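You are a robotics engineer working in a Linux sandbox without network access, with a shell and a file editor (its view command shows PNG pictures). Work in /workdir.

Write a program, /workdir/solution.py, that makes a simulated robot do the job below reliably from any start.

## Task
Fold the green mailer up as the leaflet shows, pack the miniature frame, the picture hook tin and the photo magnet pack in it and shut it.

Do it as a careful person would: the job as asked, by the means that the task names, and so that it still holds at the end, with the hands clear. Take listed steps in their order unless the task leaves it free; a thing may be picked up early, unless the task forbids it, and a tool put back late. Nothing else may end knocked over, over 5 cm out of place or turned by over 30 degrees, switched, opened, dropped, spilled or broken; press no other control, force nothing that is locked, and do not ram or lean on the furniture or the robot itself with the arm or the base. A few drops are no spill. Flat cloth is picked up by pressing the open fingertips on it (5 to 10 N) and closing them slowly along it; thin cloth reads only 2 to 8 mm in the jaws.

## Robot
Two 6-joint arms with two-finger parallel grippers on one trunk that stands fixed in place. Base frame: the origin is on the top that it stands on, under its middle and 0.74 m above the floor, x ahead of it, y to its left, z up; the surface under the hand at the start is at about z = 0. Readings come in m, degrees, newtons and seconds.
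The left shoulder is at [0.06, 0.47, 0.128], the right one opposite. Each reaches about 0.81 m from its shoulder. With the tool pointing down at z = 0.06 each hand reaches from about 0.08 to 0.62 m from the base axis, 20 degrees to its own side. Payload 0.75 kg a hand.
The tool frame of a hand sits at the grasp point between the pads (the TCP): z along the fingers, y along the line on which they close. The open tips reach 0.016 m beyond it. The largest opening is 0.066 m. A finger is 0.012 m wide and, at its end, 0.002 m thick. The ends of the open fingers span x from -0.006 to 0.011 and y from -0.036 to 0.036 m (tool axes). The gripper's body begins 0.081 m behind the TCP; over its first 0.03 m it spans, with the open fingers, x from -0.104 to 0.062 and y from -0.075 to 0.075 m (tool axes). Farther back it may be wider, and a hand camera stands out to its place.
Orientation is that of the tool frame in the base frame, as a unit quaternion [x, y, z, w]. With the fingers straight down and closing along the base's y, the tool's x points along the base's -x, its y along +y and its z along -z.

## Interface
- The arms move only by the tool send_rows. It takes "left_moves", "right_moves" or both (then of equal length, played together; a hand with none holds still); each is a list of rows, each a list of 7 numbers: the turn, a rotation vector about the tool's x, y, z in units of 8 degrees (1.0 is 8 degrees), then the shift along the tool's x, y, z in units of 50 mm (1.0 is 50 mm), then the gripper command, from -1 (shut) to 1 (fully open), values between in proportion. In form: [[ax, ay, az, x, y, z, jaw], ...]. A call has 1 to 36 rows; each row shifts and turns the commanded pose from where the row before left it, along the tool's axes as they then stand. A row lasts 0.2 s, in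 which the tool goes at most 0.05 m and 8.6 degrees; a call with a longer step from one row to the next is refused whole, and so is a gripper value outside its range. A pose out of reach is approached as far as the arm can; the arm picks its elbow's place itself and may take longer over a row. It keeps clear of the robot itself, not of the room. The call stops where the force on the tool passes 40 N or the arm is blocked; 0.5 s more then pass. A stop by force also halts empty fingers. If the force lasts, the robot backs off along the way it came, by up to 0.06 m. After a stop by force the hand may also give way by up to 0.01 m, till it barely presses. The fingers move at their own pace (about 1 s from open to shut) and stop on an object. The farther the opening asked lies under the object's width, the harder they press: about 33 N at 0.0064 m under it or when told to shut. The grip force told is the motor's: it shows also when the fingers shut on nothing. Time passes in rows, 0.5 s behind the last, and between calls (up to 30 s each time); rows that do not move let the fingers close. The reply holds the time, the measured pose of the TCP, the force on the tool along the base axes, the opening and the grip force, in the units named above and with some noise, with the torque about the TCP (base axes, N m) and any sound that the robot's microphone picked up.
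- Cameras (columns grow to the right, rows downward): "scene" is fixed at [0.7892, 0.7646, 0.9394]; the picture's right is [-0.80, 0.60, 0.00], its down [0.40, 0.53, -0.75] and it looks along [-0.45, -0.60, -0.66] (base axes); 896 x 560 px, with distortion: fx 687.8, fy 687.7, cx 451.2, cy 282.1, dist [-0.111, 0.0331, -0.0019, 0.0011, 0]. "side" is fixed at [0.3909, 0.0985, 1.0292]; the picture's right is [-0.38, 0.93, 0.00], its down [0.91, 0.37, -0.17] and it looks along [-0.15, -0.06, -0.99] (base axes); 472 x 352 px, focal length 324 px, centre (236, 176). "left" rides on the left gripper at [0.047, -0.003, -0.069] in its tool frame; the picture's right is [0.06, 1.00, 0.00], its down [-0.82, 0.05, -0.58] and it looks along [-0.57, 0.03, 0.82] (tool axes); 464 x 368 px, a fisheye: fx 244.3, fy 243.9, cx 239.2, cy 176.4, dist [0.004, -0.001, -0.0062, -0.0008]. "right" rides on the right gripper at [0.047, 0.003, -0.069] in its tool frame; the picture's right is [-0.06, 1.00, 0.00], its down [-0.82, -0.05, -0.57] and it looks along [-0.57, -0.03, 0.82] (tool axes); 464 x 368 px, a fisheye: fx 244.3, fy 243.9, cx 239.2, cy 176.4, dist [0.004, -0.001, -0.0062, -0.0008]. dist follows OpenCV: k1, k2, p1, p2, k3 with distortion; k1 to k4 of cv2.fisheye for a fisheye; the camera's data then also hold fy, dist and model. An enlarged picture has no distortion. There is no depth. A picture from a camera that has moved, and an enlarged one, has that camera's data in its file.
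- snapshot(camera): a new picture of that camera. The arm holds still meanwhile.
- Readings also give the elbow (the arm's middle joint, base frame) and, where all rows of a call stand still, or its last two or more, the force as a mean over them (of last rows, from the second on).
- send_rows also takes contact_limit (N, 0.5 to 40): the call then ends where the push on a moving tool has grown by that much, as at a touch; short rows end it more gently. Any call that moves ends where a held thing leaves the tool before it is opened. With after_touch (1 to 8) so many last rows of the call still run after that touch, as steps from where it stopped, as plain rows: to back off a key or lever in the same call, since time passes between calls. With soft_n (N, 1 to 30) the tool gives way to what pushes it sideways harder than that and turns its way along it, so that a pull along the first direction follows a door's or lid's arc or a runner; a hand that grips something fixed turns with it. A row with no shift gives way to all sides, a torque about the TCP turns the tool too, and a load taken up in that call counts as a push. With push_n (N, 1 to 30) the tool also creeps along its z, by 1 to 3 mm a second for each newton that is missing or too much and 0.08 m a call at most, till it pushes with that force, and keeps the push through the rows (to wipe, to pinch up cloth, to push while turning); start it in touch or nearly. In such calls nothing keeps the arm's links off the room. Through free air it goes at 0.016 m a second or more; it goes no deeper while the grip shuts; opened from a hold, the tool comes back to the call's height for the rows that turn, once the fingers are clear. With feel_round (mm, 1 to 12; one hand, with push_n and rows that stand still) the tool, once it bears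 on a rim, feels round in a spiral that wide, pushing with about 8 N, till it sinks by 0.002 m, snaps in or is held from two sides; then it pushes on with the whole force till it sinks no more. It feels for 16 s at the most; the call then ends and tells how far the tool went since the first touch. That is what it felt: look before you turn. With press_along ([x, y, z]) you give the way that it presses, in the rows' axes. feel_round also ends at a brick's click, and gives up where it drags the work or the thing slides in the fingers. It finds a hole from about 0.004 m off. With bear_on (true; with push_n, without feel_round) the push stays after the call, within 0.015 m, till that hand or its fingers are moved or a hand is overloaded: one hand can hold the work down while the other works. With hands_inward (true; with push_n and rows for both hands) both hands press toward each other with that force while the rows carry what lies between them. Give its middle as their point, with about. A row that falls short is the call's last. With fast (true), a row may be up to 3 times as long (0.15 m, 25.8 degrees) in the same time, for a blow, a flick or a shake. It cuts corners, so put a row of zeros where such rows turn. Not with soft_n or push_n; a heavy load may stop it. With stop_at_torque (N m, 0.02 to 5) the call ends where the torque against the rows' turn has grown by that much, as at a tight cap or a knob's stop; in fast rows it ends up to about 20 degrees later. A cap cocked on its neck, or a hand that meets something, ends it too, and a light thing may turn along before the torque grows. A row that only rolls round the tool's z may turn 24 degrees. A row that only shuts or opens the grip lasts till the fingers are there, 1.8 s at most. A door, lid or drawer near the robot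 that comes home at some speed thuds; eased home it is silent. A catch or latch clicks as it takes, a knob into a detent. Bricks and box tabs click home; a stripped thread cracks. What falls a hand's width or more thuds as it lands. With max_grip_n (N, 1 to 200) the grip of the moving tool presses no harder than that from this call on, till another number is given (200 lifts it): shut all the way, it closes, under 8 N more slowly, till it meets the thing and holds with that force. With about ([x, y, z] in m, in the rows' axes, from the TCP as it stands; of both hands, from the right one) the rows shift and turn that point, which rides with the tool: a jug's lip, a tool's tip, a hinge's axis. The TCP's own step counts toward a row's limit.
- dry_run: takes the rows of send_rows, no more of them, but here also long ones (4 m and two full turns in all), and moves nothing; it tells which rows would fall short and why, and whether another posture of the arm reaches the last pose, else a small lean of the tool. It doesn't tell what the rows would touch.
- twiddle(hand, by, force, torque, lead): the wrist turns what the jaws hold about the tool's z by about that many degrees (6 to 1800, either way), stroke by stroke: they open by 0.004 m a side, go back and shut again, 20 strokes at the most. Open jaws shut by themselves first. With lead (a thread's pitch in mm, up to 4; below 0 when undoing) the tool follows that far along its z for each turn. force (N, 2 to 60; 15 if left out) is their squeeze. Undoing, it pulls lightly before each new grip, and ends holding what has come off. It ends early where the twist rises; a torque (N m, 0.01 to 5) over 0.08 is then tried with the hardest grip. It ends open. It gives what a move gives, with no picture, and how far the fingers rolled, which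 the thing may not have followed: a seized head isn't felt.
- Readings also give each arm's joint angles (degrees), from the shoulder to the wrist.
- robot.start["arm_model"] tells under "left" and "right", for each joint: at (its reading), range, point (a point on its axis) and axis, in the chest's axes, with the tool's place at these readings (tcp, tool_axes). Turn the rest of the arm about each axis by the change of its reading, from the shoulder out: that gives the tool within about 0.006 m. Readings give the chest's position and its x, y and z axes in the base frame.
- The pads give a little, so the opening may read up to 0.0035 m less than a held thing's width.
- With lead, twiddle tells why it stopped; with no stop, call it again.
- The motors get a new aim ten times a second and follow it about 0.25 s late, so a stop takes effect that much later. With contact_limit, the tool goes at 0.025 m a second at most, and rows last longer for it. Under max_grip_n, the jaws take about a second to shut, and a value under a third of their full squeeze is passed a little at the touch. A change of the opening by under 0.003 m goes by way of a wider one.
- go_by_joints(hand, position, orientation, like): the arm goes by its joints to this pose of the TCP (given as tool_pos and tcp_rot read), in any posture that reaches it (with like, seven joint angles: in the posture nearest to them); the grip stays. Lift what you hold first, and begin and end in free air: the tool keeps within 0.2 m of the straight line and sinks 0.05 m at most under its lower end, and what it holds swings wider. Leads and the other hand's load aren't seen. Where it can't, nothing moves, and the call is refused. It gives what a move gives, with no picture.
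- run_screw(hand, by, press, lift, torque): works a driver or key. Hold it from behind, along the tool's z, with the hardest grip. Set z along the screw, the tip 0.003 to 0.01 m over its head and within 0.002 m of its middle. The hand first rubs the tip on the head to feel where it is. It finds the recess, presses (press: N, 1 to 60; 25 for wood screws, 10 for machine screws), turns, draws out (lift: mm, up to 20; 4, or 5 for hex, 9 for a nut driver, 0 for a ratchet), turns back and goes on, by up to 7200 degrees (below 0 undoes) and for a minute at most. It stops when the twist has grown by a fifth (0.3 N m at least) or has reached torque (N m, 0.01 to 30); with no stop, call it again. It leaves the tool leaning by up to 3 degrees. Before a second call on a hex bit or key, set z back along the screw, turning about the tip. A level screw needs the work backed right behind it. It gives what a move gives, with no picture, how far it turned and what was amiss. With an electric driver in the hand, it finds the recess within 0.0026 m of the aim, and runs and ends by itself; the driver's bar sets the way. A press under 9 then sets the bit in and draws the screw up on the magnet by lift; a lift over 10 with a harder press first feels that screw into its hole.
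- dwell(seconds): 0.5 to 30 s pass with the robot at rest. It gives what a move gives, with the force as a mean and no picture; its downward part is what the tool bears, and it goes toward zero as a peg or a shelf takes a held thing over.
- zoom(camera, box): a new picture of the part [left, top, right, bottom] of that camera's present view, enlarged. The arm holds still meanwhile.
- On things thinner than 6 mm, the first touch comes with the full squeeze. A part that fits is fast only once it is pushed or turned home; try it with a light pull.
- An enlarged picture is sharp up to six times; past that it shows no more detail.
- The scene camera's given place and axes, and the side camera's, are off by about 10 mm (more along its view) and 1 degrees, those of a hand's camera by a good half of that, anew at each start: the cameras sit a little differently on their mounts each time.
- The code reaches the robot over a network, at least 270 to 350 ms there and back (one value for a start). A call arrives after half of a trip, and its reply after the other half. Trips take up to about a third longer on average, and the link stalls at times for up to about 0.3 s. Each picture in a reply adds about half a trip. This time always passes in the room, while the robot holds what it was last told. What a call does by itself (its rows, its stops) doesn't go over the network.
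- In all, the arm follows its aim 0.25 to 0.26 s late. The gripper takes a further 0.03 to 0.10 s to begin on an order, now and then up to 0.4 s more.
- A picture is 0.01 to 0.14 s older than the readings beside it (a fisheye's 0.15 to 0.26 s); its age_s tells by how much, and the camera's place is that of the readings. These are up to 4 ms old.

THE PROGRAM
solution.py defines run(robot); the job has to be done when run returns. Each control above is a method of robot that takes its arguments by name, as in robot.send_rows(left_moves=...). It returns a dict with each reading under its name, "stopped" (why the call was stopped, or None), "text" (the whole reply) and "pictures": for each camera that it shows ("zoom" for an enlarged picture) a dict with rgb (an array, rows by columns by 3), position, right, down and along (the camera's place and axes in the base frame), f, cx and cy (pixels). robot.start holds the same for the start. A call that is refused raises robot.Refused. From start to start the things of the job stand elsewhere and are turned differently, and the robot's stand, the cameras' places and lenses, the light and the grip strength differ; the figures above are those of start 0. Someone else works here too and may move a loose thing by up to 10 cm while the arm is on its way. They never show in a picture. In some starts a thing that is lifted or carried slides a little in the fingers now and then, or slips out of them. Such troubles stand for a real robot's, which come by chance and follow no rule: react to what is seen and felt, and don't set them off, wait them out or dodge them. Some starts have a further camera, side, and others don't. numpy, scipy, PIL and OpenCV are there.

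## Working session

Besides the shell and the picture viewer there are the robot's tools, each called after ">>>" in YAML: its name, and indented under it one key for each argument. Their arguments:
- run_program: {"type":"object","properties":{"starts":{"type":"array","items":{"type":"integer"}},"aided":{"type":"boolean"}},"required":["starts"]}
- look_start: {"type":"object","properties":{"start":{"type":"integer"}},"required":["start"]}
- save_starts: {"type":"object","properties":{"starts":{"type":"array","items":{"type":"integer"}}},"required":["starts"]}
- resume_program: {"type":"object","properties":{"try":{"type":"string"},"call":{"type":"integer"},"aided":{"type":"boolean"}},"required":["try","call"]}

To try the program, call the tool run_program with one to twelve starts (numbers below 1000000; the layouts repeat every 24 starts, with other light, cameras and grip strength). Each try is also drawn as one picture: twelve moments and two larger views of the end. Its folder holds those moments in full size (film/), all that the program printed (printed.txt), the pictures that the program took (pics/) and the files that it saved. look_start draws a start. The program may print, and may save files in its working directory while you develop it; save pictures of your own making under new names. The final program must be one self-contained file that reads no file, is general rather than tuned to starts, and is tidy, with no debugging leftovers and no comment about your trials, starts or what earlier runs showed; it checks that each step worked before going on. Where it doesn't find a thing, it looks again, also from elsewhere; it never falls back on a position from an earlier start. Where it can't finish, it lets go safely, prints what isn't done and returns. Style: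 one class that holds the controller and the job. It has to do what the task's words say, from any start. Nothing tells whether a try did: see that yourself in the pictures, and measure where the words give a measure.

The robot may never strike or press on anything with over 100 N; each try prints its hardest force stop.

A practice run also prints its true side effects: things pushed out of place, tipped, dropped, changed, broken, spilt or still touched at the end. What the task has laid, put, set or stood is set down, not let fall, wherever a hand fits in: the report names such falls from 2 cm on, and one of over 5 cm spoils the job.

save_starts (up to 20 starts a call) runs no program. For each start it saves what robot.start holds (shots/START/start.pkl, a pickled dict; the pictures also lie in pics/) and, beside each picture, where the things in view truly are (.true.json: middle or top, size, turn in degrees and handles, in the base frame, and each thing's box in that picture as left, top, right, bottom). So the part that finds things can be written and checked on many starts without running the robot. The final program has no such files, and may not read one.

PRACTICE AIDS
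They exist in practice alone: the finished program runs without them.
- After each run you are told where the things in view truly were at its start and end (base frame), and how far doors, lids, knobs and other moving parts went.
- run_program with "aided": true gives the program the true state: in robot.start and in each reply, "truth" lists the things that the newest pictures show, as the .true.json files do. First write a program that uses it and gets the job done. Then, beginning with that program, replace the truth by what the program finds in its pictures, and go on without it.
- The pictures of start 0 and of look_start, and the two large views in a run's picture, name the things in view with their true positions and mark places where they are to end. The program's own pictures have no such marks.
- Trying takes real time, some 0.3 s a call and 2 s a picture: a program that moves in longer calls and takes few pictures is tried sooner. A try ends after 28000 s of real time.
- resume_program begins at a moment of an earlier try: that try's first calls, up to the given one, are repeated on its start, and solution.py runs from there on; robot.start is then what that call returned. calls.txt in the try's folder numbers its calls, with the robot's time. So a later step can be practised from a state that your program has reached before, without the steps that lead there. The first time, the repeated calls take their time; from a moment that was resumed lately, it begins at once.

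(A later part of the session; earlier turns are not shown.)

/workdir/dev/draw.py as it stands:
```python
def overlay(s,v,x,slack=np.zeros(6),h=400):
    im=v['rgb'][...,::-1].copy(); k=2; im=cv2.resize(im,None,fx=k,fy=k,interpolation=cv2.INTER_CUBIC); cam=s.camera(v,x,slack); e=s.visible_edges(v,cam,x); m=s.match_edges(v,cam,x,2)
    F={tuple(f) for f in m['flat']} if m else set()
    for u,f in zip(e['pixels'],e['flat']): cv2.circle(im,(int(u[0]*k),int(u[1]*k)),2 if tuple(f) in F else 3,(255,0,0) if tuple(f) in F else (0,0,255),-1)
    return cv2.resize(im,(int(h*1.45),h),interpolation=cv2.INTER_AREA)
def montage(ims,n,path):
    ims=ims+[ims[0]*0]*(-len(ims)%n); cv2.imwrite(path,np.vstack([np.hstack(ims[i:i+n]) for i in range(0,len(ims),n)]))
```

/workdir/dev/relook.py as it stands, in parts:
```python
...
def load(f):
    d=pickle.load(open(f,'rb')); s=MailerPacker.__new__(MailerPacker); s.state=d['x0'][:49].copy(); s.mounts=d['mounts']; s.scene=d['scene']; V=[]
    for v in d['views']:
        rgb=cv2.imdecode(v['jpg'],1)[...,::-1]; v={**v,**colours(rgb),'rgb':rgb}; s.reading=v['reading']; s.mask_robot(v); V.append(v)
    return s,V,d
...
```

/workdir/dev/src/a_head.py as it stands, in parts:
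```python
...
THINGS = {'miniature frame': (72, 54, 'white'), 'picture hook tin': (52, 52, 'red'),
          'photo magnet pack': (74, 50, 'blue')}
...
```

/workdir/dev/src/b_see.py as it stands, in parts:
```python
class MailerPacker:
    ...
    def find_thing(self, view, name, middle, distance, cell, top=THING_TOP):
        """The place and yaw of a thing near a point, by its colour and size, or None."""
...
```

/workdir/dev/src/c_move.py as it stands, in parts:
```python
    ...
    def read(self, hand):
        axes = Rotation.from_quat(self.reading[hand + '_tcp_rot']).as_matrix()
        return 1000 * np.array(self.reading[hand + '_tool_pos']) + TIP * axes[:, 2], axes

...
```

```bash
cd /workdir && for s in 2 4 10 16 14 0 5 7; do echo "--- $s" $(awk '/^== 3/,/^== 5/' runs/070_start$s/log.txt | grep -o -E ' (B|F)=[0-9-]+' | tr -d '\n'); done; awk '/^== 5/,0' runs/070_start7/log.txt | cut -c1-170
```

```text
--- 2 B=131 B=147 B=150 B=156 B=158 B=152 B=129 B=97 F=42 B=92 F=118 F=140 F=145 F=149 F=153 F=94
--- 4 B=131 B=147 B=150 B=155 B=157 B=150 B=130 B=97 B=91 F=42 F=118 F=140 F=144 F=148 F=152 F=93
--- 10 B=130 B=147 B=150 B=155 B=156 B=149 B=129 B=96 F=42 B=92 F=115 F=140 F=144 F=148 F=152 F=92
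--- 16 B=130 B=147 B=150 B=155 B=157 B=149 B=128 B=95 F=40 B=91 F=115 F=140 F=144 F=148 F=152 F=93
--- 14 B=130 B=147 B=150 B=155 B=156 B=150 B=129 B=96 B=93 F=117 F=141 F=144 F=149 F=154 F=94
--- 0 B=131 B=147 B=150 B=155 B=157 B=150 B=130 B=97 F=43 B=92 F=115 F=140 F=143 F=146 F=150 F=90
--- 5 B=131 B=147 B=150 B=154 B=156 B=150 B=130 B=97 F=42 B=92 F=116 F=141 F=145 F=149 F=92
--- 7 B=131 B=146 B=150 F=42 B=154 B=156 B=149 B=129 B=97 B=90 F=119 F=141 F=145 F=149 F=155 F=94
== 5 the left ears
 m238 hold_for:1166 R[14,-59,140] e[-1,1,0] F[6,6,1] w0 
 m239 press_down:846 R[8,-46,59] e[2,0,-1] F[1,1,3] w0 
 m240 press_down:847 R[6,-46,16] e[0,0,2] F[0,1,5] w0 
 m241 press_down:848 R[5,-48,6] e[-1,-2,1] F[0,0,19] w0 
L244 fold_ears:1188 sl 303/11/105 err [-4.   3.7  0.1] sd 0.5 slack [0.7]  
 m245 fold_ear:1145 L[75,182,45] e[0,2,5] F[-5,5,3] w66 
 m246 fold_ear:1147 L[73,152,31] e[-2,2,-1] F[-5,5,2] w66 
 m247 fold_ear:1148 L[23,126,29] e[7,1,-1] F[8,-6,-5] w40 fe+=19 F=96
 m248 fold_ear:1149 L[52,157,34] e[5,-1,0] F[4,-5,-5] w66 fe+=4 F=95
 m249 fold_ear:1150 L[110,157,35] e[-1,0,1] F[-6,4,1] w66 
 m250 fold_ear:1151 L[54,62,44] e[-1,-1,0] F[-5,7,3] w66 fe+=132 F=83
 m251 fold_ear:1154 L[51,61,44] e[-2,-2,0] F[6,-9,0] w7 fe+=172 F=92 box[282,-122,0]
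 m252 fold_ear:1156 L[43,181,58] e[-4,1,-2] F[5,-5,-5] w66 fe+=91 box[280,-121,1]
L254 fold_ear:1158 sl 262/14/103 err [-4.1  3.8 -0.3] sd 0.6 slack [1.2] F:92(92) fe+:86(91) 
 m255 fold_ear:1145 L[-69,179,41] e[8,-1,1] F[-1,4,4] w66 
 m256 fold_ear:1147 L[-79,153,33] e[-1,3,1] F[-3,5,3] w66 
 m257 fold_ear:1148 L[-27,122,28] e[-8,-3,-2] F[-6,5,4] w40 be+=19 B=94
 m258 fold_ear:1149 L[-52,156,31] e[-2,-2,-3] F[4,-5,-6] w66 be+=1
 m259 fold_ear:1150 L[-115,157,37] e[-2,0,3] F[2,-4,-8] w66 
 m260 fold_ear:1151 L[-61,61,42] e[-3,-2,-2] F[-3,5,4] w66 be+=138 B=84 box[281,-121,1]
 m261 fold_ear:1154 L[-54,62,43] e[0,-1,-1] F[-1,5,3] w6 be+=172 B=89
 m262 fold_ear:1156 L[-46,180,57] e[1,0,-3] F[3,-5,-6] w66 be+=91 B=92 box[281,-121,0]
L264 fold_ear:1158 sl 292/8/111 err [-4.   3.8  0.3] sd 0.6 slack [1.7] B:91(92) be+:89(91) 
 m265 fold_ears:1191 L[-4,228,169] e[-4,-2,-1] F[1,-1,-5] w66 
MARK 6 266 t 451 cpu 17 real 20:20
== 6 the left side
 m267 lift_flap:960 L[7,220,46] e[-1,-2,-4] F[0,-1,4] w66 
L269 lift_flap:962 sl 195/9/62 err [-4.   2.6  0.3] sd 0.5 slack [0.5]  
 m270 push_in:944 L[8,215,16] e[0,1,1] F[0,1,3] w66 
 m271 push_in:945 L[8,216,7] e[0,2,1] F[0,1,10] w66 
 m272 push_in:947 L[6,210,8] e[-2,0,1] F[-2,13,8] w66 
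 m273 lift_flap:972 L[5,215,10] e[-3,5,-13] F[-1,0,-5] w66 
 m274 push_in:944 L[10,217,22] e[2,2,1] F[0,-1,4] w66 
 m275 push_in:945 L[9,219,14] e[1,3,1] F[-1,3,17] w66 
 m276 push_in:947 L[8,212,14] e[0,0,0] F[-5,14,3] w66 
 m277 lift_flap:974 L[5,153,115] e[-3,-3,2] F[-4,7,-1] w66 o+=40 t+=11 i+=10
L279 lift_flap:977 sl 262/21/102 err [-3.6  3.6  0.4] sd 0.6 slack [0.8] o+:39(40) t+:7(11) i+:15(10) 
 m280 roll_side:1227 L[16,61,126] e[2,2,-1] F[-4,10,-2] w66 o+=90 t+=6 i+=5
 m281 roll_side:1228 L[12,256,127] e[-2,1,2] F[6,-6,-1] w66 t+=1 i+=1
L283 roll_side:1230 sl 200/28/114 err [-3.4  3.8  0.2] sd 0.8 slack [1.3] o+:39(90?) t+:23(1) i+:27(1) 
 m284 roll_side:1231 L[19,93,104] e[5,4,0] F[-5,9,2] w66 t+=23 i+=14
 m285 roll_side:1232 L[19,73,69] e[5,1,1] F[-4,8,1] w66 t+=75
 m286 roll_side:1233 L[20,73,66] e[6,-6,24] F[-7,16,18] w66 t+=76 i+=16 box[281,-122,0]
 m287 roll_side:1234 L[19,83,17] e[5,1,-1] F[-4,10,0] w30 t+=98 i+=64 box[282,-122,0]
  STOP roll_side:1236 stopped in row 1 (left hand): the held thing left the tool; the commanded pose is now the measured one
 m288 roll_side:1236 L[17,82,18] e[0,0,0] F[1,-2,1] w27 be+=90 box[281,-121,1]
 m289 roll_side:1237 L[18,90,20] e[4,0,3] F[0,0,5] w9 t+=71 i+=109 box[282,-123,0]
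  TEXT heard: click, click
 m290 roll_side:1241 L[18,90,16] e[4,0,5] F[2,-1,23] w9 t+=82 i+=98
 m291 roll_side:1245 L[16,91,6] e[2,1,-10] F[-4,9,0] w10 box[281,-122,0]
 m292 roll_side:1246 L[16,91,6] e[2,1,-10] F[2,-4,4] w8 box[281,-122,1]
 m293 let_go:1259 R[5,-49,7] e[-1,-2,0] F[-5,-5,2] w0 
 m294 let_go:1260 R[30,-222,148] e[0,-2,-2] F[7,2,1] w0 
MARK 7 294 t 499 cpu 19 real 20:22
== 7 moving the box
L296 carry:1266 sr 328/16/125 err [-3.8  4.7 -0.1] sd 0.5 slack [0.9]  
 m297 carry:1269 L[23,211,6] e[-1,-1,0] F[4,-10,0] w8 box[284,-1,-1]
MARK 8 297 t 503 cpu 19 real 20:22
== 8 the right ears
L300 fold_ears:1188 sr 321/18/53 err [-4.8  6.1  0.5] sd 0.5 slack [0.8]  
 m301 fold_ear:1145 R[73,-183,38] e[-4,-3,-2] F[-6,-3,3] w66 box[284,0,-1]
 m302 fold_ear:1147 R[76,-151,30] e[-1,-1,-2] F[-5,-3,3] w66 
 m303 fold_ear:1148 R[22,-126,28] e[4,-1,-2] F[7,3,-5] w40 fe-=26 box[283,0,-1]
 m304 fold_ear:1149 R[52,-156,30] e[2,2,-4] F[5,4,-6] w66 fe-=4
 m305 fold_ear:1150 R[114,-159,36] e[1,-2,2] F[-6,-2,3] w66 
 m306 fold_ear:1151 R[55,-62,44] e[-2,1,0] F[-6,-6,1] w66 fe-=136
 m307 fold_ear:1154 R[49,-63,42] e[-5,0,-2] F[3,5,-1] w6 fe-=172 box[280,0,-2]
 m308 fold_ear:1156 R[44,-181,61] e[-3,-1,1] F[6,3,-5] w66 fe-=90 box[278,0,-3]
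L310 fold_ear:1158 sr 289/19/69 err [-4.   6.5  0.7] sd 0.5 slack [1.2] F:91(91) fe+:83(90) fe-:90(90) 
 m311 fold_ear:1145 R[-74,-181,38] e[4,-1,-2] F[-2,-2,5] w66 box[279,0,-3]
 m312 fold_ear:1147 R[-81,-150,31] e[-2,0,-1] F[-1,-2,-7] w66 
 m313 fold_ear:1148 R[-23,-124,32] e[-3,1,2] F[-5,-4,4] w40 be-=13 box[282,0,-1]
 m314 fold_ear:1149 R[-51,-157,36] e[-1,1,2] F[4,3,-5] w66 be-=0 box[282,1,-1]
 m315 fold_ear:1150 R[-111,-157,34] e[4,0,0] F[3,4,-7] w66 
 m316 fold_ear:1151 R[-64,-65,45] e[-5,-2,1] F[-2,-6,5] w66 be-=154 box[285,4,-1]
 m317 fold_ear:1154 R[-53,-63,46] e[1,0,2] F[-3,-9,8] w6 be-=172 box[278,2,-3]
 m318 fold_ear:1156 R[-48,-180,59] e[-1,0,-1] F[5,4,-6] w66 be-=95 box[279,2,-3]
L320 fold_ear:1158 sr 251/13/81 err [-3.9  5.4  0.6] sd 0.5 slack [1.5] B:88(91?) fe+:81(90) be-:75(95) 
 m321 fold_ears:1191 R[-1,-230,170] e[-1,0,0] F[2,1,-5] w66 
MARK 9 322 t 551 cpu 21 real 20:24
== 9 the right side
L324 roll_side:1216 sr 322/15/57 err [-3.8  5.9  0.7] sd 0.5 slack [0.5] fe+:81(90) 
 m325 roll_side:1217 R[16,-222,26] e[2,1,1] F[0,1,4] w66 
 m326 roll_side:1221 L[17,92,6] e[-1,3,-1] F[5,-8,-1] w8 box[282,4,-2] tilt6
 m327 roll_side:1222 R[15,-203,25] e[1,0,-1] F[-4,-4,0] w66 box[283,4,-2] tilt6
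 m328 roll_side:1223 R[15,-200,58] e[1,-2,-7] F[0,0,-7] w66 | L[19,93,8] e[0,4,2] F[-4,6,1] w8 o-=14 i-=6 t-=7 box[285,4,-1] tilt1
 m329 roll_side:1226 R[14,-147,114] e[0,-2,-2] F[-5,-6,-3] w66 t+=84 i+=96 o-=43 i-=9 t-=10 box[286,4,-1] tilt1
 m330 roll_side:1227 R[13,-62,124] e[-1,-3,-2] F[-4,-7,-1] w66 o-=90 i-=5 t-=6
 m331 roll_side:1228 R[15,-255,128] e[1,0,3] F[5,4,-1] w66 i-=1 t-=1
L333 roll_side:1230 sr 276/19/85 err [-4.9  5.5  1. ] sd 0.5 slack [0.9] fe+:84(90) o-:37(90?) t-:8(1) i-:9(1) 
 m334 roll_side:1231 R[15,-94,97] e[1,-4,-7] F[-4,-8,0] w66 i-=14 t-=32 box[287,5,-1] tilt1
 m335 roll_side:1232 R[16,-75,65] e[2,-3,-3] F[-3,-7,0] w66 i-=12 t-=80
 m336 roll_side:1233 R[15,-78,41] e[1,1,-2] F[-3,-6,2] w66 i-=24 t-=99
 m337 roll_side:1234 R[16,-82,16] e[2,0,-2] F[-4,-7,2] w30 i-=62
 m338 roll_side:1236 R[14,-84,15] e[0,0,-3] F[-4,-7,2] w27 be-=90 i-=70 t-=94 box[286,4,-1] tilt1
 m339 roll_side:1237 R[16,-91,16] e[2,-1,-1] F[-1,-3,8] w8 i-=109 t-=71 box[288,6,-1] tilt1
  TEXT heard: click, click
 m340 roll_side:1241 R[16,-91,8] e[2,-1,-3] F[3,6,19] w9 i-=98 t-=82 box[287,5,0] tilt1
 m341 roll_side:1245 R[15,-91,7] e[1,-1,-1] F[-3,-7,11] w9 
 m342 roll_side:1246 R[15,-92,7] e[1,-2,-1] F[-3,-6,12] w8 
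 m343 let_go:1259 L[18,90,8] e[1,4,2] F[-2,4,-2] w26 box[287,5,0]
 m344 let_go:1260 L[37,219,147] e[0,-1,-3] F[6,-6,0] w26 F=91
MARK 10 344 t 591 cpu 22 real 20:25
== 10 packing the miniature frame
 m345 let_go:1259 R[17,-94,8] e[3,-4,-1] F[-2,-6,12] w26 box[288,10,0]
 m346 let_go:1260 R[33,-218,150] e[-1,2,0] F[5,7,0] w26 box[287,9,0]
 m347 park:856 R[27,-410,222] e[-2,0,2] F[1,0,-5] w66 
T348 scene miniature frame [244. 244.   8.] ('err', array([-3.,  6.]), np.float64(2.0))
 m349 locate:1290 L[-39,232,114] e[-2,-2,4] F[6,-6,0] w66 
T350 left miniature frame [244. 243.   6.] ('err', array([-3.,  5.]), np.float64(0.0))
 m351 pack:1313 L[-36,232,39] e[1,-1,-1] F[0,0,3] w66 
 m352 pack:1314 L[-37,235,9] e[1,2,-1] F[0,0,4] w66 
 m353 pack:1315 L[-37,236,8] e[0,2,-2] F[2,-2,4] w53 
 m354 pack:1316 L[-35,236,104] e[2,3,-1] F[1,-1,-5] w53 
 m355 pack:1318 L[15,143,104] e[-5,3,-1] F[-5,5,-2] w53 
L358 pack:1319 slr 250/27/65 err [-4.   5.9  0. ] sd 0.6 slack [1.3, 0.2] fe+:83(90) i+:101(96) 
 m359 pack:1321 L[-6,-1,84] e[0,-1,-1] F[9,-14,-1] w53 
 m360 pack:1323 L[-6,0,14] e[1,0,-2] F[0,-2,2] w53 
 m361 pack:1324 L[-6,0,7] e[1,0,0] F[1,-1,8] w53 
 m362 pack:1325 L[-6,-1,6] e[1,-1,-1] F[2,-1,6] w66 
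 m363 pack:1326 L[17,-3,125] e[2,-3,0] F[-7,12,-3] w66 
T364 left miniature frame [276.03548668  14.88346336   2.        ] ('err', array([-1. ,  4.9]), np.float64(2.0))
 m365 pack:1328 L[30,150,131] e[0,0,1] F[7,-8,2] w66 
MARK 11 365 t 620 cpu 23 real 20:26
== 11 packing the picture hook tin
 m366 park:856 R[27,-414,225] e[0,1,5] F[-1,0,0] w66 
T367 scene picture hook tin [234. 328.   0.] ('err', array([-4.,  6.]), np.float64(-6.0))
 m368 locate:1290 L[-51,315,111] e[-2,2,1] F[5,-5,1] w66 
T369 left picture hook tin [232. 327.   0.] ('err', array([-6.,  5.]), np.float64(-6.0))
 m370 pack:1313 L[-51,314,41] e[0,2,1] F[1,0,4] w66 
 m371 pack:1314 L[-51,311,9] e[0,-1,-1] F[1,0,4] w66 
 m372 pack:1315 L[-51,311,8] e[0,-1,-2] F[2,-2,4] w51 
 m373 pack:1316 L[-52,310,104] e[-1,-2,-1] F[1,-1,-5] w52 
 m374 pack:1318 L[23,138,106] e[3,-2,1] F[-5,6,-1] w50 
L377 pack:1319 slr 298/48/60 err [-4.2  6.1  0.1] sd 0.5 slack [0.4, 0.1] be+:84(90) i+:102(96) 
 m378 pack:1321 L[-10,3,83] e[-4,3,-2] F[8,-14,-2] w50 
 m379 pack:1323 L[-7,-1,32] e[0,-1,0] F[0,-1,2] w50 
 m380 pack:1324 L[-6,-1,30] e[1,-1,7] F[3,-3,15] w50 
 m381 pack:1325 L[-6,0,22] e[1,0,-1] F[0,2,2] w66 
 m382 pack:1326 L[18,1,124] e[3,1,-1] F[-8,12,-3] w66 
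T383 left picture hook tin [275.84436237  13.14309996   0.        ] ('err', array([-3.2,  5.1]), np.float64(-45.0))
 m384 pack:1328 L[29,147,130] e[-1,-3,0] F[7,-7,0] w66 
MARK 12 384 t 645 cpu 24 real 20:27
== 12 packing the photo magnet pack
 m385 park:856 R[28,-414,222] e[1,1,2] F[1,0,3] w66 
T386 scene photo magnet pack [224. 412.   8.] ('err', array([-5.,  5.]), np.float64(2.0))
 m387 locate:1290 L[-58,396,110] e[0,-1,0] F[5,-2,-1] w66 
T388 left photo magnet pack [221. 411.   6.] ('err', array([-8.,  4.]), np.float64(0.0))
 m389 pack:1313 L[-63,395,42] e[-1,-1,2] F[0,1,3] w66 
 m390 pack:1314 L[-61,397,9] e[0,1,-1] F[1,-1,4] w66 
 m391 pack:1315 L[-61,397,8] e[0,1,-2] F[-4,0,8] w49 
 m392 pack:1316 L[-59,397,102] e[2,1,-3] F[1,-1,-5] w49 
 m393 pack:1318 L[14,141,106] e[-6,1,1] F[-5,6,-2] w49 
L396 pack:1319 slr 241/18/101 err [-4.   6.1  0.1] sd 0.6 slack [0.8, 0.2] fe+:84(90) be+:83(90) i+:101(96) 
 m397 pack:1321 L[-6,-1,82] e[0,-1,-3] F[9,-14,-1] w49 
 m398 pack:1323 L[-7,2,49] e[0,2,1] F[-1,-1,3] w49 
 m399 pack:1324 L[-7,2,40] e[0,2,1] F[2,-2,6] w49 
 m400 pack:1325 L[-7,2,39] e[0,2,0] F[0,-1,3] w66 
 m401 pack:1326 L[19,2,125] e[4,2,0] F[-8,11,-3] w66 
T402 left photo magnet pack [276.02883545  17.0689537    0.        ] ('err', array([-3. ,  5.1]), np.float64(-1.0))
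 m403 pack:1328 L[29,150,132] e[-1,0,2] F[7,-8,1] w66 
MARK 13 403 t 670 cpu 25 real 20:27
== 13 the flap of the lid
 m404 crease_tuck:1339 L[28,227,170] e[-2,-3,0] F[5,-5,2] w40 
 m405 clamp:1176 R[54,-61,108] e[-3,-4,-17] F[-7,-11,-3] w24 
L408 clamp:1177 slr 327/48/104 err [-4.3  5.  -0.3] sd 0.5 slack [0.1, 0.4] fe-:82(90) be-:81(90) 
 m409 clamp:1178 R[60,-58,88] e[3,-1,-2] F[2,3,3] w24 
 m410 clamp:1179 R[58,-57,37] e[2,0,-1] F[1,1,3] w24 
 m411 clamp:1180 R[58,-57,35] e[1,0,-3] F[-1,-2,3] w2 box[288,9,0]
 m412 clamp:1181 R[58,-57,35] e[1,0,-3] F[2,2,10] w2 
L414 crease_tuck:1341 sl 279/9/66 err [-5.   5.5 -0.1] sd 0.5 slack [0.1] lid:-0(-0) fe+:84(90) i+:101(96) fe-:82(90) be-:81(90) 
 m415 crease_tuck:1348 L[1,201,200] e[1,1,0] F[6,-5,2] w40 
 m417 crease_tuck:1350 L[-60,100,197] e[-4,0,-3] F[-4,4,1] w40 
 m418 crease_tuck:1351 L[-54,59,200] e[2,1,-1] F[-3,5,1] w40 
 m419 crease_tuck:1352 L[-54,57,201] e[2,-1,0] F[-4,3,1] w2 
 m420 crease_tuck:1353 L[-34,57,177] e[4,-1,5] F[6,-6,3] w3 B=89 w+=-19 lid=13 tuck=109 box[268,10,6] tilt4
 m421 crease_tuck:1354 L[-38,58,193] e[0,0,2] F[4,0,0] w2 w+=-8 lid=10 tuck=50 box[271,11,4] tilt1
 m422 crease_tuck:1355 L[-39,57,192] e[0,-1,1] F[4,-4,-4] w40 lid=2 tuck=51 box[274,13,2] tilt1
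 m423 crease_tuck:1356 L[-37,168,191] e[1,-2,0] F[5,-3,-4] w40 box[275,13,2] tilt1
L425 crease_tuck:1357 sl 286/15/97 err [-4.9  5.9  0.1] sd 0.5 slack [1.4] lid:2(2) tuck:51(51?) fe-:82(90) be-:81(90) o-:75(90) t-:75(82) 
MARK 14 425 t 707 cpu 28 real 20:29
== 14 the left wing
L427 fold_wing:1363 sl 279/12/102 err [-4.9  6.1  0.1] sd 0.5 slack [1.4] fe-:82(90) be-:81(90) o-:74(90) t-:73(82) 
 m428 fold_wing:1374 L[-56,214,130] e[0,2,0] F[5,-1,-3] w66 
 m429 fold_wing:1375 L[-55,167,131] e[1,0,1] F[-4,3,1] w66 
 m430 fold_wing:1377 L[-4,122,127] e[-5,-2,-3] F[-7,3,3] w44 w+=16 box[281,14,-1] tilt2
 m431 fold_wing:1378 L[-40,152,126] e[-3,-4,-4] F[4,-4,-3] w66 B=91 w+=2 box[281,14,-1] tilt1
 m432 fold_wing:1379 L[-101,157,129] e[2,3,-1] F[6,-3,-3] w66 
 m433 fold_wing:1380 L[-51,56,132] e[3,4,2] F[-2,7,0] w66 w+=135 lid=-2 box[282,12,0]
 m434 fold_wing:1382 L[-53,55,131] e[1,3,1] F[-3,4,3] w6 w+=172 lid=2 box[281,12,0]
 m435 fold_wing:1383 L[-44,193,132] e[1,1,2] F[5,-3,-4] w66 B=86 w+=93
L438 fold_wing:1386 sl 313/7/79 err [-5.   5.1 -0.4] sd 0.5 slack [0.4] lid:-2(-1) fe+:83(90) w+:70(93?) i+:101(96) fe-:82(90) be-:80(90) o-:74(90) t-:73(82) lid=-1 box[2
MARK 15 438 t 731 cpu 28 real 20:29
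== 15 the right wing
 m439 let_go:1259 R[61,-61,29] e[-1,-1,-9] F[2,3,0] w26 
 m440 let_go:1260 R[82,-219,150] e[-1,1,0] F[7,8,2] w26 
 m441 clamp:1176 L[56,57,125] e[0,0,0] F[-6,8,-3] w24 
L444 clamp:1177 slr 281/22/95 err [-5.5  5.  -0.2] sd 0.5 slack [1.5, 0.4] fe+:83(90) be+:81(90) i+:101(96) t-:74(82) 
 m445 clamp:1178 L[58,57,92] e[1,0,2] F[0,0,3] w24 
 m446 clamp:1179 L[57,57,36] e[0,0,-2] F[1,0,3] w24 
 m447 clamp:1180 L[56,57,35] e[0,0,-3] F[1,0,6] w2 box[280,11,0]
 m448 clamp:1181 L[57,57,35] e[0,0,-3] F[4,-4,14] w2 
L450 fold_wing:1363 sr 202/15/46 err [-3.8  6.1  0.5] sd 0.6 slack [0.6] fe+:83(90) be+:81(90) i+:101(96) fe-:82(90) 
 m451 fold_wing:1371 R[1,-202,168] e[1,-2,-2] F[7,5,2] w66 
 m453 fold_wing:1375 R[-68,-168,127] e[-3,-1,-3] F[-4,-4,1] w66 
 m454 fold_wing:1377 R[-12,-123,128] e[-5,1,-2] F[-8,-5,1] w44 w-=16 box[283,10,2] tilt1
 m455 fold_wing:1378 R[-44,-155,128] e[0,1,-2] F[5,4,-4] w66 B=91 w+=89 w-=2 box[283,10,2]
 m456 fold_wing:1379 R[-110,-157,133] e[0,-3,3] F[4,4,-3] w66 lid=1
 m457 fold_wing:1380 R[-59,-52,125] e[3,0,-5] F[-2,-7,2] w66 lid=-2 w-=144 box[282,11,1]
 m458 fold_wing:1382 R[-57,-50,127] e[-2,2,-3] F[-4,-7,2] w7 lid=2 w-=172
 m459 fold_wing:1383 R[-46,-191,129] e[-1,1,-1] F[5,4,-4] w66 B=87 w-=90
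L462 fold_wing:1386 sr 295/12/61 err [-4.2  5.3  0.5] sd 0.5 slack [0.4] lid:-0(-1) fe+:84(90) be+:80(90) i+:101(95) fe-:84(90) w-:91(90?) lid=-1 i-=97
MARK 16 462 t 774 cpu 30 real 20:31
== 16 shutting the lid
 m463 let_go:1259 L[56,58,29] e[-1,2,-9] F[-1,2,0] w26 
 m464 let_go:1260 L[75,220,145] e[-2,0,-5] F[7,-5,0] w26 
 m465 shut:1405 L[-98,153,106] e[2,3,-4] F[-2,-5,-1] w0 
L468 shut:1406 slr 541/25/148 err [-4.2  5.7 -0. ] sd 0.5 slack [0.3, 0.5] fe+:84(90) be+:81(90) i+:101(95) t-:74(83) 
 m469 shut:1407 L[-71,-7,61] e[1,-2,3] F[-2,5,2] w0 
 m470 shut:1408 L[-63,-11,58] e[-5,-1,0] F[-2,6,3] w0 box[283,11,1]
L473 shut:1409 slr 443/37/150 err [-4.3  5.8  0.3] sd 0.5 slack [1.2, 0.3] lid:-1(-1) tuck:51(50?) be+:81(90) i+:101(95) be-:83(90) t-:74(83) 
 m474 shut:1412 R[-73,-34,259] e[-1,2,-6] F[-3,-9,-5] w66 
 m475 shut:1413 R[-64,-23,230] e[2,-1,3] F[1,1,4] w66 
 m476 shut:1414 R[24,-15,111] e[9,0,6] F[-4,-9,0] w52 B=91 lid=54 tuck=106 box[280,11,0]
 m477 shut:1417 R[24,-14,92] e[7,1,6] F[-3,-6,3] w57 lid=64 tuck=111
 m478 shut:1424 R[38,-12,78] e[-3,3,6] F[1,1,18] w66 F=86 lid=91 tuck=88 box[282,12,1]
 m479 shut:1427 R[39,-163,163] e[-1,2,1] F[6,6,-1] w66 | L[-91,142,124] e[-2,2,-4] F[2,-6,-1] w0 box[281,11,1]
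 m481 park:856 L[40,377,221] e[0,-6,1] F[-5,0,-5] w66 | R[22,-415,223] e[0,2,3] F[0,1,-3] w66 
L484 shut:1430 slr 386/17/85 err [-3.9  5.6 -0.4] sd 0.6 slack [0.1, 0.3] lid:80(91?) tuck:85(88?) fe+:79(90) be+:82(90) i+:100(95) fe-:79(90) t-:74(83) 
TROUBLE RuntimeError('the lid did not stay shut') ['shut:1432']
 m486 clear_hands:1450 L[37,377,221] e[0,0,0] F[-3,1,-3] w66 
 m487 clear_hands:1450 R[29,-415,224] e[0,0,0] F[1,1,-3] w66 
 m488 clear_hands:1456 L[37,377,221] e[0,0,0] F[-3,0,-2] w66 
 m489 park:856 L[37,384,221] e[0,1,1] F[1,0,1] w66 
 m490 clear_hands:1456 R[29,-415,224] e[0,0,1] F[1,1,0] w66 
 m491 park:856 R[29,-417,220] e[0,0,0] F[0,0,4] w66 
L494 attempt:1466 slr 349/18/89 err [-4.   5.5 -0.3] sd 0.6 slack [0.2, 0.5] fe+:78(90) be+:83(90) i+:100(95) fe-:78(90) t-:74(83) 
 m496 shut:1405 L[-96,157,101] e[4,7,-9] F[-2,-5,-2] w0 
L499 shut:1406 slr 415/18/112 err [-4.1  5.  -0.5] sd 0.5 slack [0.7, 0.3] fe+:79(90) be+:83(90) i+:100(95) 
 m500 shut:1407 L[-70,-7,62] e[2,-2,4] F[-1,7,2] w0 
 m501 shut:1408 L[-61,-11,57] e[-3,-1,-1] F[-2,6,2] w0 
L504 shut:1409 slr 382/16/86 err [-4.   6.4 -0.4] sd 0.5 slack [0.8, 0.3] lid:88(91) tuck:85(88?) be+:84(90) be-:83(90) t-:73(83) 
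 m505 shut:1412 R[81,-39,88] e[2,-3,-2] F[-13,-9,-1] w66 
 m506 shut:1413 R[54,-23,66] e[3,-1,1] F[16,14,-2] w66 
 m507 shut:1414 R[15,-16,105] e[0,-1,-1] F[-8,-9,-2] w52 
 m508 shut:1417 R[21,-14,92] e[-1,0,2] F[-4,-5,2] w54 box[282,11,1]
 m509 shut:1424 R[38,-17,78] e[-2,-2,7] F[0,-2,19] w66 box[287,12,2]
 m510 shut:1427 R[39,-165,161] e[-1,0,0] F[6,6,1] w66 | L[-90,137,123] e[-1,-1,-5] F[1,-6,-2] w0 box[287,11,2]
 m512 park:856 L[35,377,219] e[-2,-5,-1] F[-4,1,-2] w66 | R[31,-418,220] e[3,-1,0] F[2,1,-3] w66 
L515 shut:1430 slr 398/16/87 err [-5.   6.4 -0.2] sd 0.6 slack [0.2, 0.2] lid:81(91?) tuck:85(88?) fe+:79(90) be+:83(90) fe-:77(90) t-:73(83) 
TROUBLE RuntimeError('the lid did not stay shut') ['shut:1432']
 m517 clear_hands:1450 L[38,377,220] e[0,0,0] F[-2,0,-2] w66 
 m518 clear_hands:1450 R[18,-420,221] e[0,-1,0] F[-1,0,-4] w66 
 m519 clear_hands:1456 L[38,377,220] e[1,0,1] F[-4,1,-3] w66 
 m520 park:856 L[41,382,220] e[1,0,0] F[-4,1,-4] w66 
 m521 clear_hands:1456 R[20,-419,224] e[0,0,3] F[-6,-2,-5] w66 
 m522 park:856 R[15,-419,222] e[-1,-1,2] F[6,1,3] w66 
FAILED RuntimeError('shutting the lid: the lid did not stay shut') ['attempt:1472']
```

```bash
cd /workdir && awk '/^== 10/,0' runs/070_start5/log.txt | cut -c1-200 | head -50; cat dev/relook.py; python3 - <<'E'
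import json,glob
for st in range(24):
    T={t['name']:t for f in glob.glob(f'/workdir/shots/{st}/pics/*.true.json') for t in json.load(open(f))['things']}
    print(st,[(n.split()[-1],round(t['centre'][0]*1000),round(t['centre'][1]*1000),t.get('yaw')) for n,t in T.items() if 'centre' in t and not n.startswith('green mailer ')])
E
```

```text
== 10 packing the miniature frame
 m345 let_go:1259 R[15,-96,6] e[1,-6,-5] F[0,-3,4] w26 box[273,11,-1]
 m346 let_go:1260 R[33,-219,148] e[-1,1,-2] F[6,6,0] w26 i-=96 box[273,10,-1]
 m347 park:856 R[35,-406,222] e[-2,3,2] F[1,1,-4] w66 
T348 scene miniature frame [408. 428.  92.] ('err', array([391., 121.]), np.float64(6.0))
 m349 locate:1290 L[128,422,113] e[2,2,3] F[-6,1,0] w66 
T350 left miniature frame [315. 487.  90.] ('err', array([298., 180.]), np.float64(4.0))
 m351 locate:1290 L[33,475,113] e[1,-3,3] F[7,1,1] w66 
T352 left miniature frame [307. 434.  90.] ('err', array([290., 127.]), np.float64(4.0))
 m353 locate:1290 L[23,427,107] e[-1,2,-3] F[8,-2,1] w66 
T354 left miniature frame None False
 m355 locate:1295 L[-22,318,228] e[-1,-2,-2] F[-4,4,-5] w66 
T356 left miniature frame None False
 m357 locate:1295 L[-141,230,228] e[-1,1,-2] F[-2,5,-3] w66 
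T358 left miniature frame [ 22. 310.  88.] ('err', array([5., 3.]), np.float64(2.0))
 m359 locate:1290 L[-255,298,109] e[4,1,-1] F[-1,-6,2] w66 
T360 left miniature frame [ 21. 305.  86.] ('err', array([ 4., -2.]), np.float64(0.0))
 m361 pack:1313 L[-258,295,40] e[2,2,0] F[0,-1,3] w66 
 m362 pack:1314 L[-261,292,10] e[-1,0,0] F[1,-1,4] w66 
 m363 pack:1315 L[-261,293,9] e[-1,1,-1] F[0,-4,3] w53 
 m364 pack:1316 L[-262,290,104] e[-2,-2,-1] F[0,0,-5] w53 
 m365 pack:1318 L[20,139,109] e[0,-1,4] F[-5,6,-2] w53 lid=2 w+=2 box[319,-38,-31] tilt3
L368 pack:1319 slr 323/20/101 err [ 6.1  2.  -1. ] sd 0.4 slack [1.2, 0.2] be+:80(90) o+:104(90) 
TROUBLE RuntimeError('the left hand cannot reach that far') ['<lambda>:1485', 'pack:1321', 'fly:806', 'move:775', 'command_for:725', 'inverse:138']
  TEXT heard: thud
 m370 clear_hands:1450 L[-119,142,109] e[1,-1,0] F[-8,2,0] w66 box[322,-43,-35]
 m371 clear_hands:1450 R[177,-315,227] e[0,0,0] F[-1,1,0] w66 
FAILED RuntimeError('the left hand cannot reach that far') ['attempt:1470', 'clear_hands:1456', 'fly:806', 'move:775', 'command_for:725', 'inverse:138']
"relook.py pkl...: replay saved looks; env P=1 draws /tmp/m.jpg"
import os,sys,pickle,glob,time
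exec(compile(''.join(open(f).read() for f in sorted(glob.glob('/workdir/dev/src/*.py'))),'sol','exec'))
exec(open('/workdir/dev/draw.py').read())
AB=lambda n:n.replace('front ear','fe').replace('back ear','be').replace('front','F').replace('back','B').replace('outer','o').replace('inner','i').replace('top','t').replace('wing','w')
def load(f):
    d=pickle.load(open(f,'rb')); s=MailerPacker.__new__(MailerPacker); s.state=d['x0'][:49].copy(); s.mounts=d['mounts']; s.scene=d['scene']; V=[]
    for v in d['views']:
        rgb=cv2.imdecode(v['jpg'],1)[...,::-1]; v={**v,**colours(rgb),'rgb':rgb}; s.reading=v['reading']; s.mask_robot(v); V.append(v)
    return s,V,d
def pics(s,V,x): return [overlay(s,v,x,x[49+6*i:55+6*i]) for i,v in enumerate(V)]
if __name__=='__main__':
  ims=[]
  for f in sys.argv[1:]:
    s,V,d=load(f)
    if 'guesses' not in d: continue
    if os.environ.get('NR'): V=[v for v in V if v['name']!='right']
    if os.environ.get('G'): d['guesses']=eval(os.environ['G'])
    t=time.time(); b=s.track(V,d['guesses']); x=b.state
    print(f.split('runs/')[-1],d['where'],''.join(v['name'][0] for v in V),f'{b.hits}/{b.misses}/{b.stray}',(x[:3]-d['box']).round(1),' '.join(f"{AB(n)}:{x[i]:.0f}({d['ta'].get(n,0):.0f})" for n,i in CREASE.items() if n in d['guesses'] or abs(x[i]-d['ta'].get(n,0))>5),f'{time.time()-t:.1f}s')
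    if os.environ.get('P'): p=pics(s,V,x); ims+=p+[p[0]*0]*(3-len(p))
  if ims: montage(ims,3,'/tmp/m.jpg')
0 [('mailer', 234, -135, 114.0), ('frame', 125, 318, -114.0), ('tin', 203, 284, -114.0), ('pack', 280, 250, -114.0), ('tray', 203, 284, -114.0)]
1 [('mailer', 278, -39, 104.0), ('frame', 26, 316, -87.0), ('tin', 110, 320, -87.0), ('pack', 195, 323, -87.0)]
2 [('mailer', 241, -77, 94.0), ('frame', 311, 467, -179.0), ('tin', 312, 382, -179.0), ('pack', 313, 297, -179.0), ('tray', 312, 382, -179.0)]
3 [('mailer', 262, -66, 80.0), ('frame', 368, 298, 75.0), ('tin', 286, 320, 75.0), ('pack', 204, 342, 75.0), ('tray', 286, 320, 75.0)]
4 [('mailer', 320, -36, 77.0), ('frame', 4, 314, -93.0), ('tin', 89, 310, -93.0), ('pack', 174, 306, -93.0), ('tray', 89, 310, -93.0)]
5 [('mailer', 156, -89, 114.0), ('frame', 17, 307, -94.0), ('tin', 102, 301, -94.0), ('pack', 187, 295, -94.0), ('tray', 102, 301, -94.0)]
6 [('mailer', 290, -61, 69.0), ('frame', 225, 256, -23.0), ('tin', 258, 335, -23.0), ('pack', 291, 413, -23.0), ('tray', 258, 335, -23.0)]
7 [('mailer', 318, -109, 83.0), ('frame', 247, 238, 6.0), ('tin', 238, 322, 6.0), ('pack', 229, 407, 6.0)]
8 [('mailer', 185, -67, 82.0), ('frame', 247, 312, 92.0), ('tin', 162, 310, 92.0), ('pack', 77, 308, 92.0), ('tray', 162, 310, 92.0)]
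9 [('mailer', 271, -109, 80.0), ('frame', 214, 269, -46.0), ('tin', 275, 328, -46.0), ('pack', 336, 387, -46.0), ('tray', 275, 328, -46.0)]
10 [('mailer', 249, -27, 60.0), ('frame', 193, 323, 110.0), ('tin', 113, 295, 110.0), ('pack', 33, 266, 110.0)]
11 [('mailer', 241, -129, 116.0), ('frame', 336, 328, 103.0), ('tin', 253, 308, 103.0), ('pack', 170, 289, 103.0), ('tray', 253, 308, 103.0)]
12 [('mailer', 245, -146, 67.0), ('frame', 222, 281, -45.0), ('tin', 282, 342, -45.0), ('pack', 342, 402, -45.0), ('tray', 282, 342, -45.0)]
13 [('mailer', 301, -123, 93.0), ('frame', 207, 389, -144.0), ('tin', 257, 321, -144.0), ('pack', 307, 252, -144.0)]
14 [('mailer', 216, -95, 67.0), ('frame', 35, 229, -89.0), ('tin', 120, 230, -89.0), ('pack', 205, 232, -89.0), ('tray', 120, 230, -89.0)]
15 [('mailer', 266, -94, 63.0), ('frame', 263, 465, 180.0), ('tin', 262, 380, 180.0), ('pack', 262, 295, 180.0), ('tray', 262, 380, 180.0)]
16 [('mailer', 246, -76, 67.0), ('frame', 13, 308, -92.0), ('tin', 98, 305, -92.0), ('pack', 183, 301, -92.0), ('tray', 98, 305, -92.0)]
17 [('mailer', 191, -23, 116.0), ('frame', 24, 257, -76.0), ('tin', 107, 278, -76.0), ('pack', 189, 298, -76.0), ('tray', 107, 278, -76.0)]
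18 [('mailer', 307, -112, 107.0), ('frame', 186, 256, -95.0), ('tin', 270, 248, -95.0), ('pack', 355, 241, -95.0), ('tray', 270, 248, -95.0)]
19 [('mailer', 237, -27, 123.0), ('frame', 231, 404, -155.0), ('tin', 267, 327, -155.0), ('pack', 303, 250, -155.0), ('tray', 267, 327, -155.0)]
20 [('mailer', 203, -39, 85.0), ('frame', 13, 248, -76.0), ('tin', 96, 269, -76.0), ('pack', 178, 290, -76.0), ('tray', 96, 269, -76.0)]
21 [('mailer', 137, 65, -99.0), ('frame', 320, -490, 18.0), ('tin', 294, -409, 18.0), ('pack', 267, -329, 18.0), ('tray', 294, -409, 18.0)]
22 [('mailer', 276, 5, 106.0), ('frame', 29, 307, -84.0), ('tin', 113, 315, -84.0), ('pack', 198, 324, -84.0)]
23 [('mailer', 199, -87, 65.0), ('frame', 236, 468, 167.0), ('tin', 217, 385, 167.0), ('pack', 199, 302, 167.0), ('tray', 217, 385, 167.0)]
```

```bash
cd /workdir && cat > dev/things.py <<'E'
"replay find_thing on saved looks"
exec(open('/workdir/dev/relook.py').read().split("if __name__")[0])
ims=[]
for f in sys.argv[1:]:
    s,V,d=load(f)
    if 'thing' not in d: continue
    n,a=d['thing']; s.table_edge=470; v=V[0]; p=s.find_thing(v,n,*a); t=d['tr'][n]
    print(f.split('runs/')[-1],v['name'],n,p,t and np.round(np.array(t['centre'])*1000))
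    c=v[THINGS[n][2]]; ims+=[np.ascontiguousarray(v['rgb']),np.dstack([c*255]*3).astype(np.uint8)]
if ims: montage(ims,4,'/tmp/m.jpg')
E
cat dev/draw.py; python3 dev/things.py runs/070_start5/look03{48,50,52,58}.pkl runs/070_start7/look03{48,64}.pkl
```

```text
def overlay(s,v,x,slack=np.zeros(6),h=400):
    im=v['rgb'][...,::-1].copy(); k=2; im=cv2.resize(im,None,fx=k,fy=k,interpolation=cv2.INTER_CUBIC); cam=s.camera(v,x,slack); e=s.visible_edges(v,cam,x); m=s.match_edges(v,cam,x,2)
    F={tuple(f) for f in m['flat']} if m else set()
    for u,f in zip(e['pixels'],e['flat']): cv2.circle(im,(int(u[0]*k),int(u[1]*k)),2 if tuple(f) in F else 3,(255,0,0) if tuple(f) in F else (0,0,255),-1)
    return cv2.resize(im,(int(h*1.45),h),interpolation=cv2.INTER_AREA)
def montage(ims,n,path):
    ims=ims+[ims[0]*0]*(-len(ims)%n); cv2.imwrite(path,np.vstack([np.hstack(ims[i:i+n]) for i in range(0,len(ims),n)]))
070_start5/look0348.pkl scene miniature frame [408. 426.  88.] [ 17. 307.  13.]
070_start5/look0350.pkl left miniature frame [315. 487.  90.] [ 17. 307.  13.]
070_start5/look0352.pkl left miniature frame [307. 433.  90.] [ 17. 307.  13.]
070_start5/look0358.pkl left miniature frame [ 22. 310.  88.] [ 17. 307.  13.]
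070_start7/look0348.pkl scene miniature frame [244. 244.   8.] [247. 238.  13.]
070_start7/look0364.pkl left miniature frame [276.03548668  14.88346336   2.        ] [277.  10.  11.]Traceback (most recent call last):
  File "/workdir/dev/things.py", line 10, in <module>
    if ims: montage(ims,4,'/tmp/m.jpg')
            ~~~~~~~^^^^^^^^^^^^^^^^^^^^
  File "<string>", line 7, in montage
    return _nx.concatenate(arrs, 1, dtype=dtype, casting=casting)
           ~~~~~~~~~~~~~~~^^^^^^^^^^^^^^^^^^^^^^^^^^^^^^^^^^^^^^^
ValueError: all the input array dimensions except for the concatenation axis must match exactly, but along dimension 0, the array at index 0 has size 563 and the array at index 2 has size 480
```

View /tmp/m.jpg

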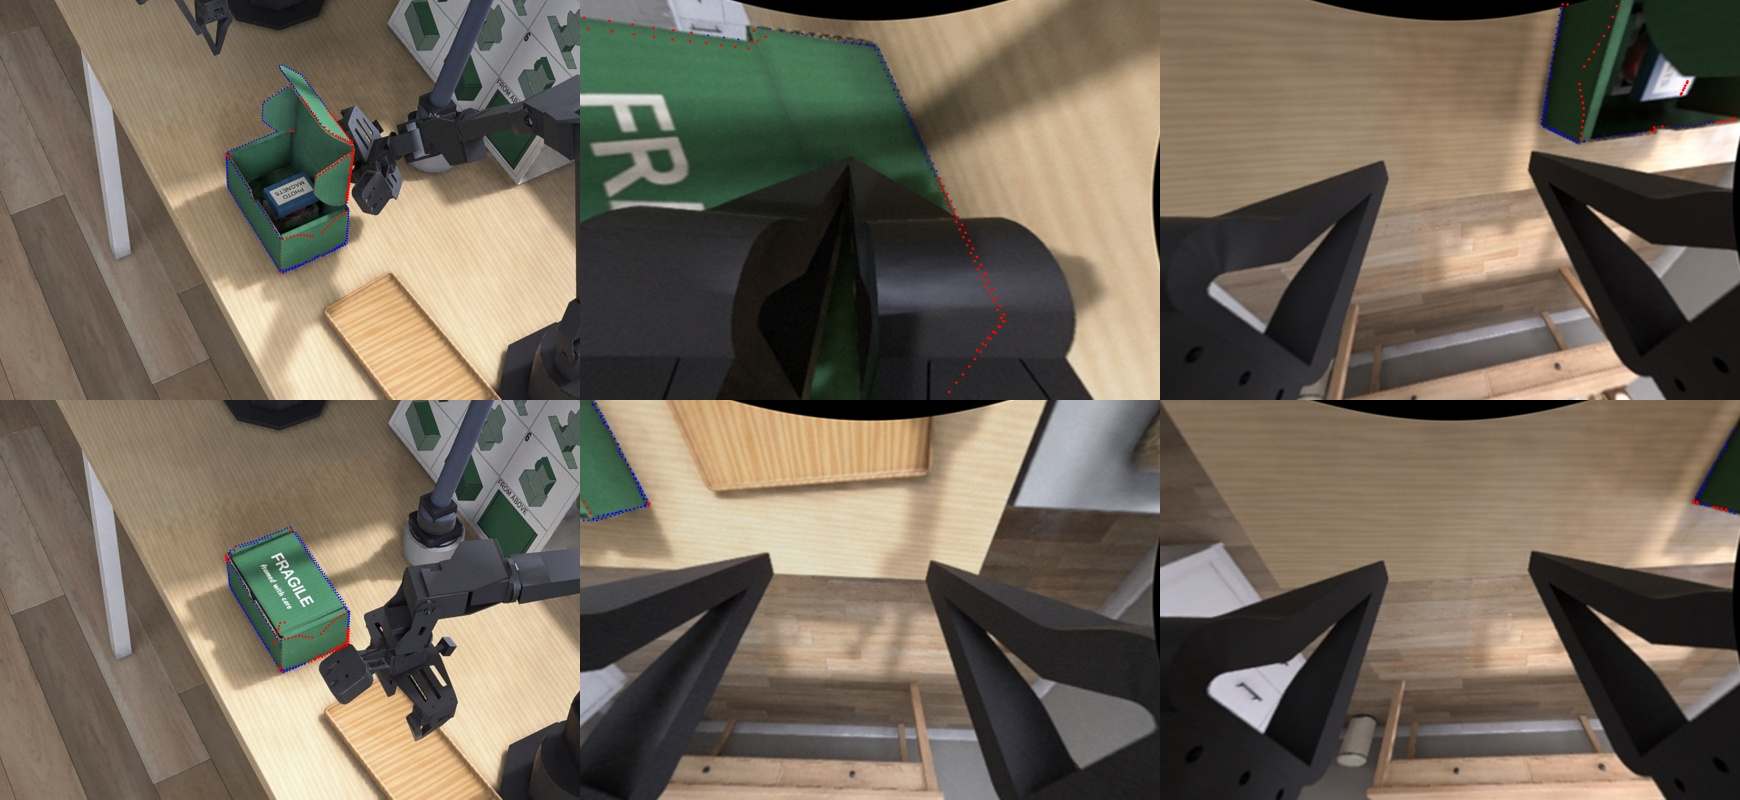

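```bash
cd /workdir && sed -i "s|ims+=\[np.ascontiguousarray(v\['rgb'\]),np.dstack(\[c\*255\]\*3).astype(np.uint8)\]|ims+=[cv2.resize(i,(480,340),interpolation=cv2.INTER_AREA) for i in (np.ascontiguousarray(v['rgb'][...,::-1]),np.dstack([c*255]*3).astype(np.uint8))]|" dev/things.py && python3 dev/things.py runs/070_start5/look03{48,50,52,58}.pkl runs/070_start7/look03{48,64}.pkl >/dev/null
```

```text
(no output)
```

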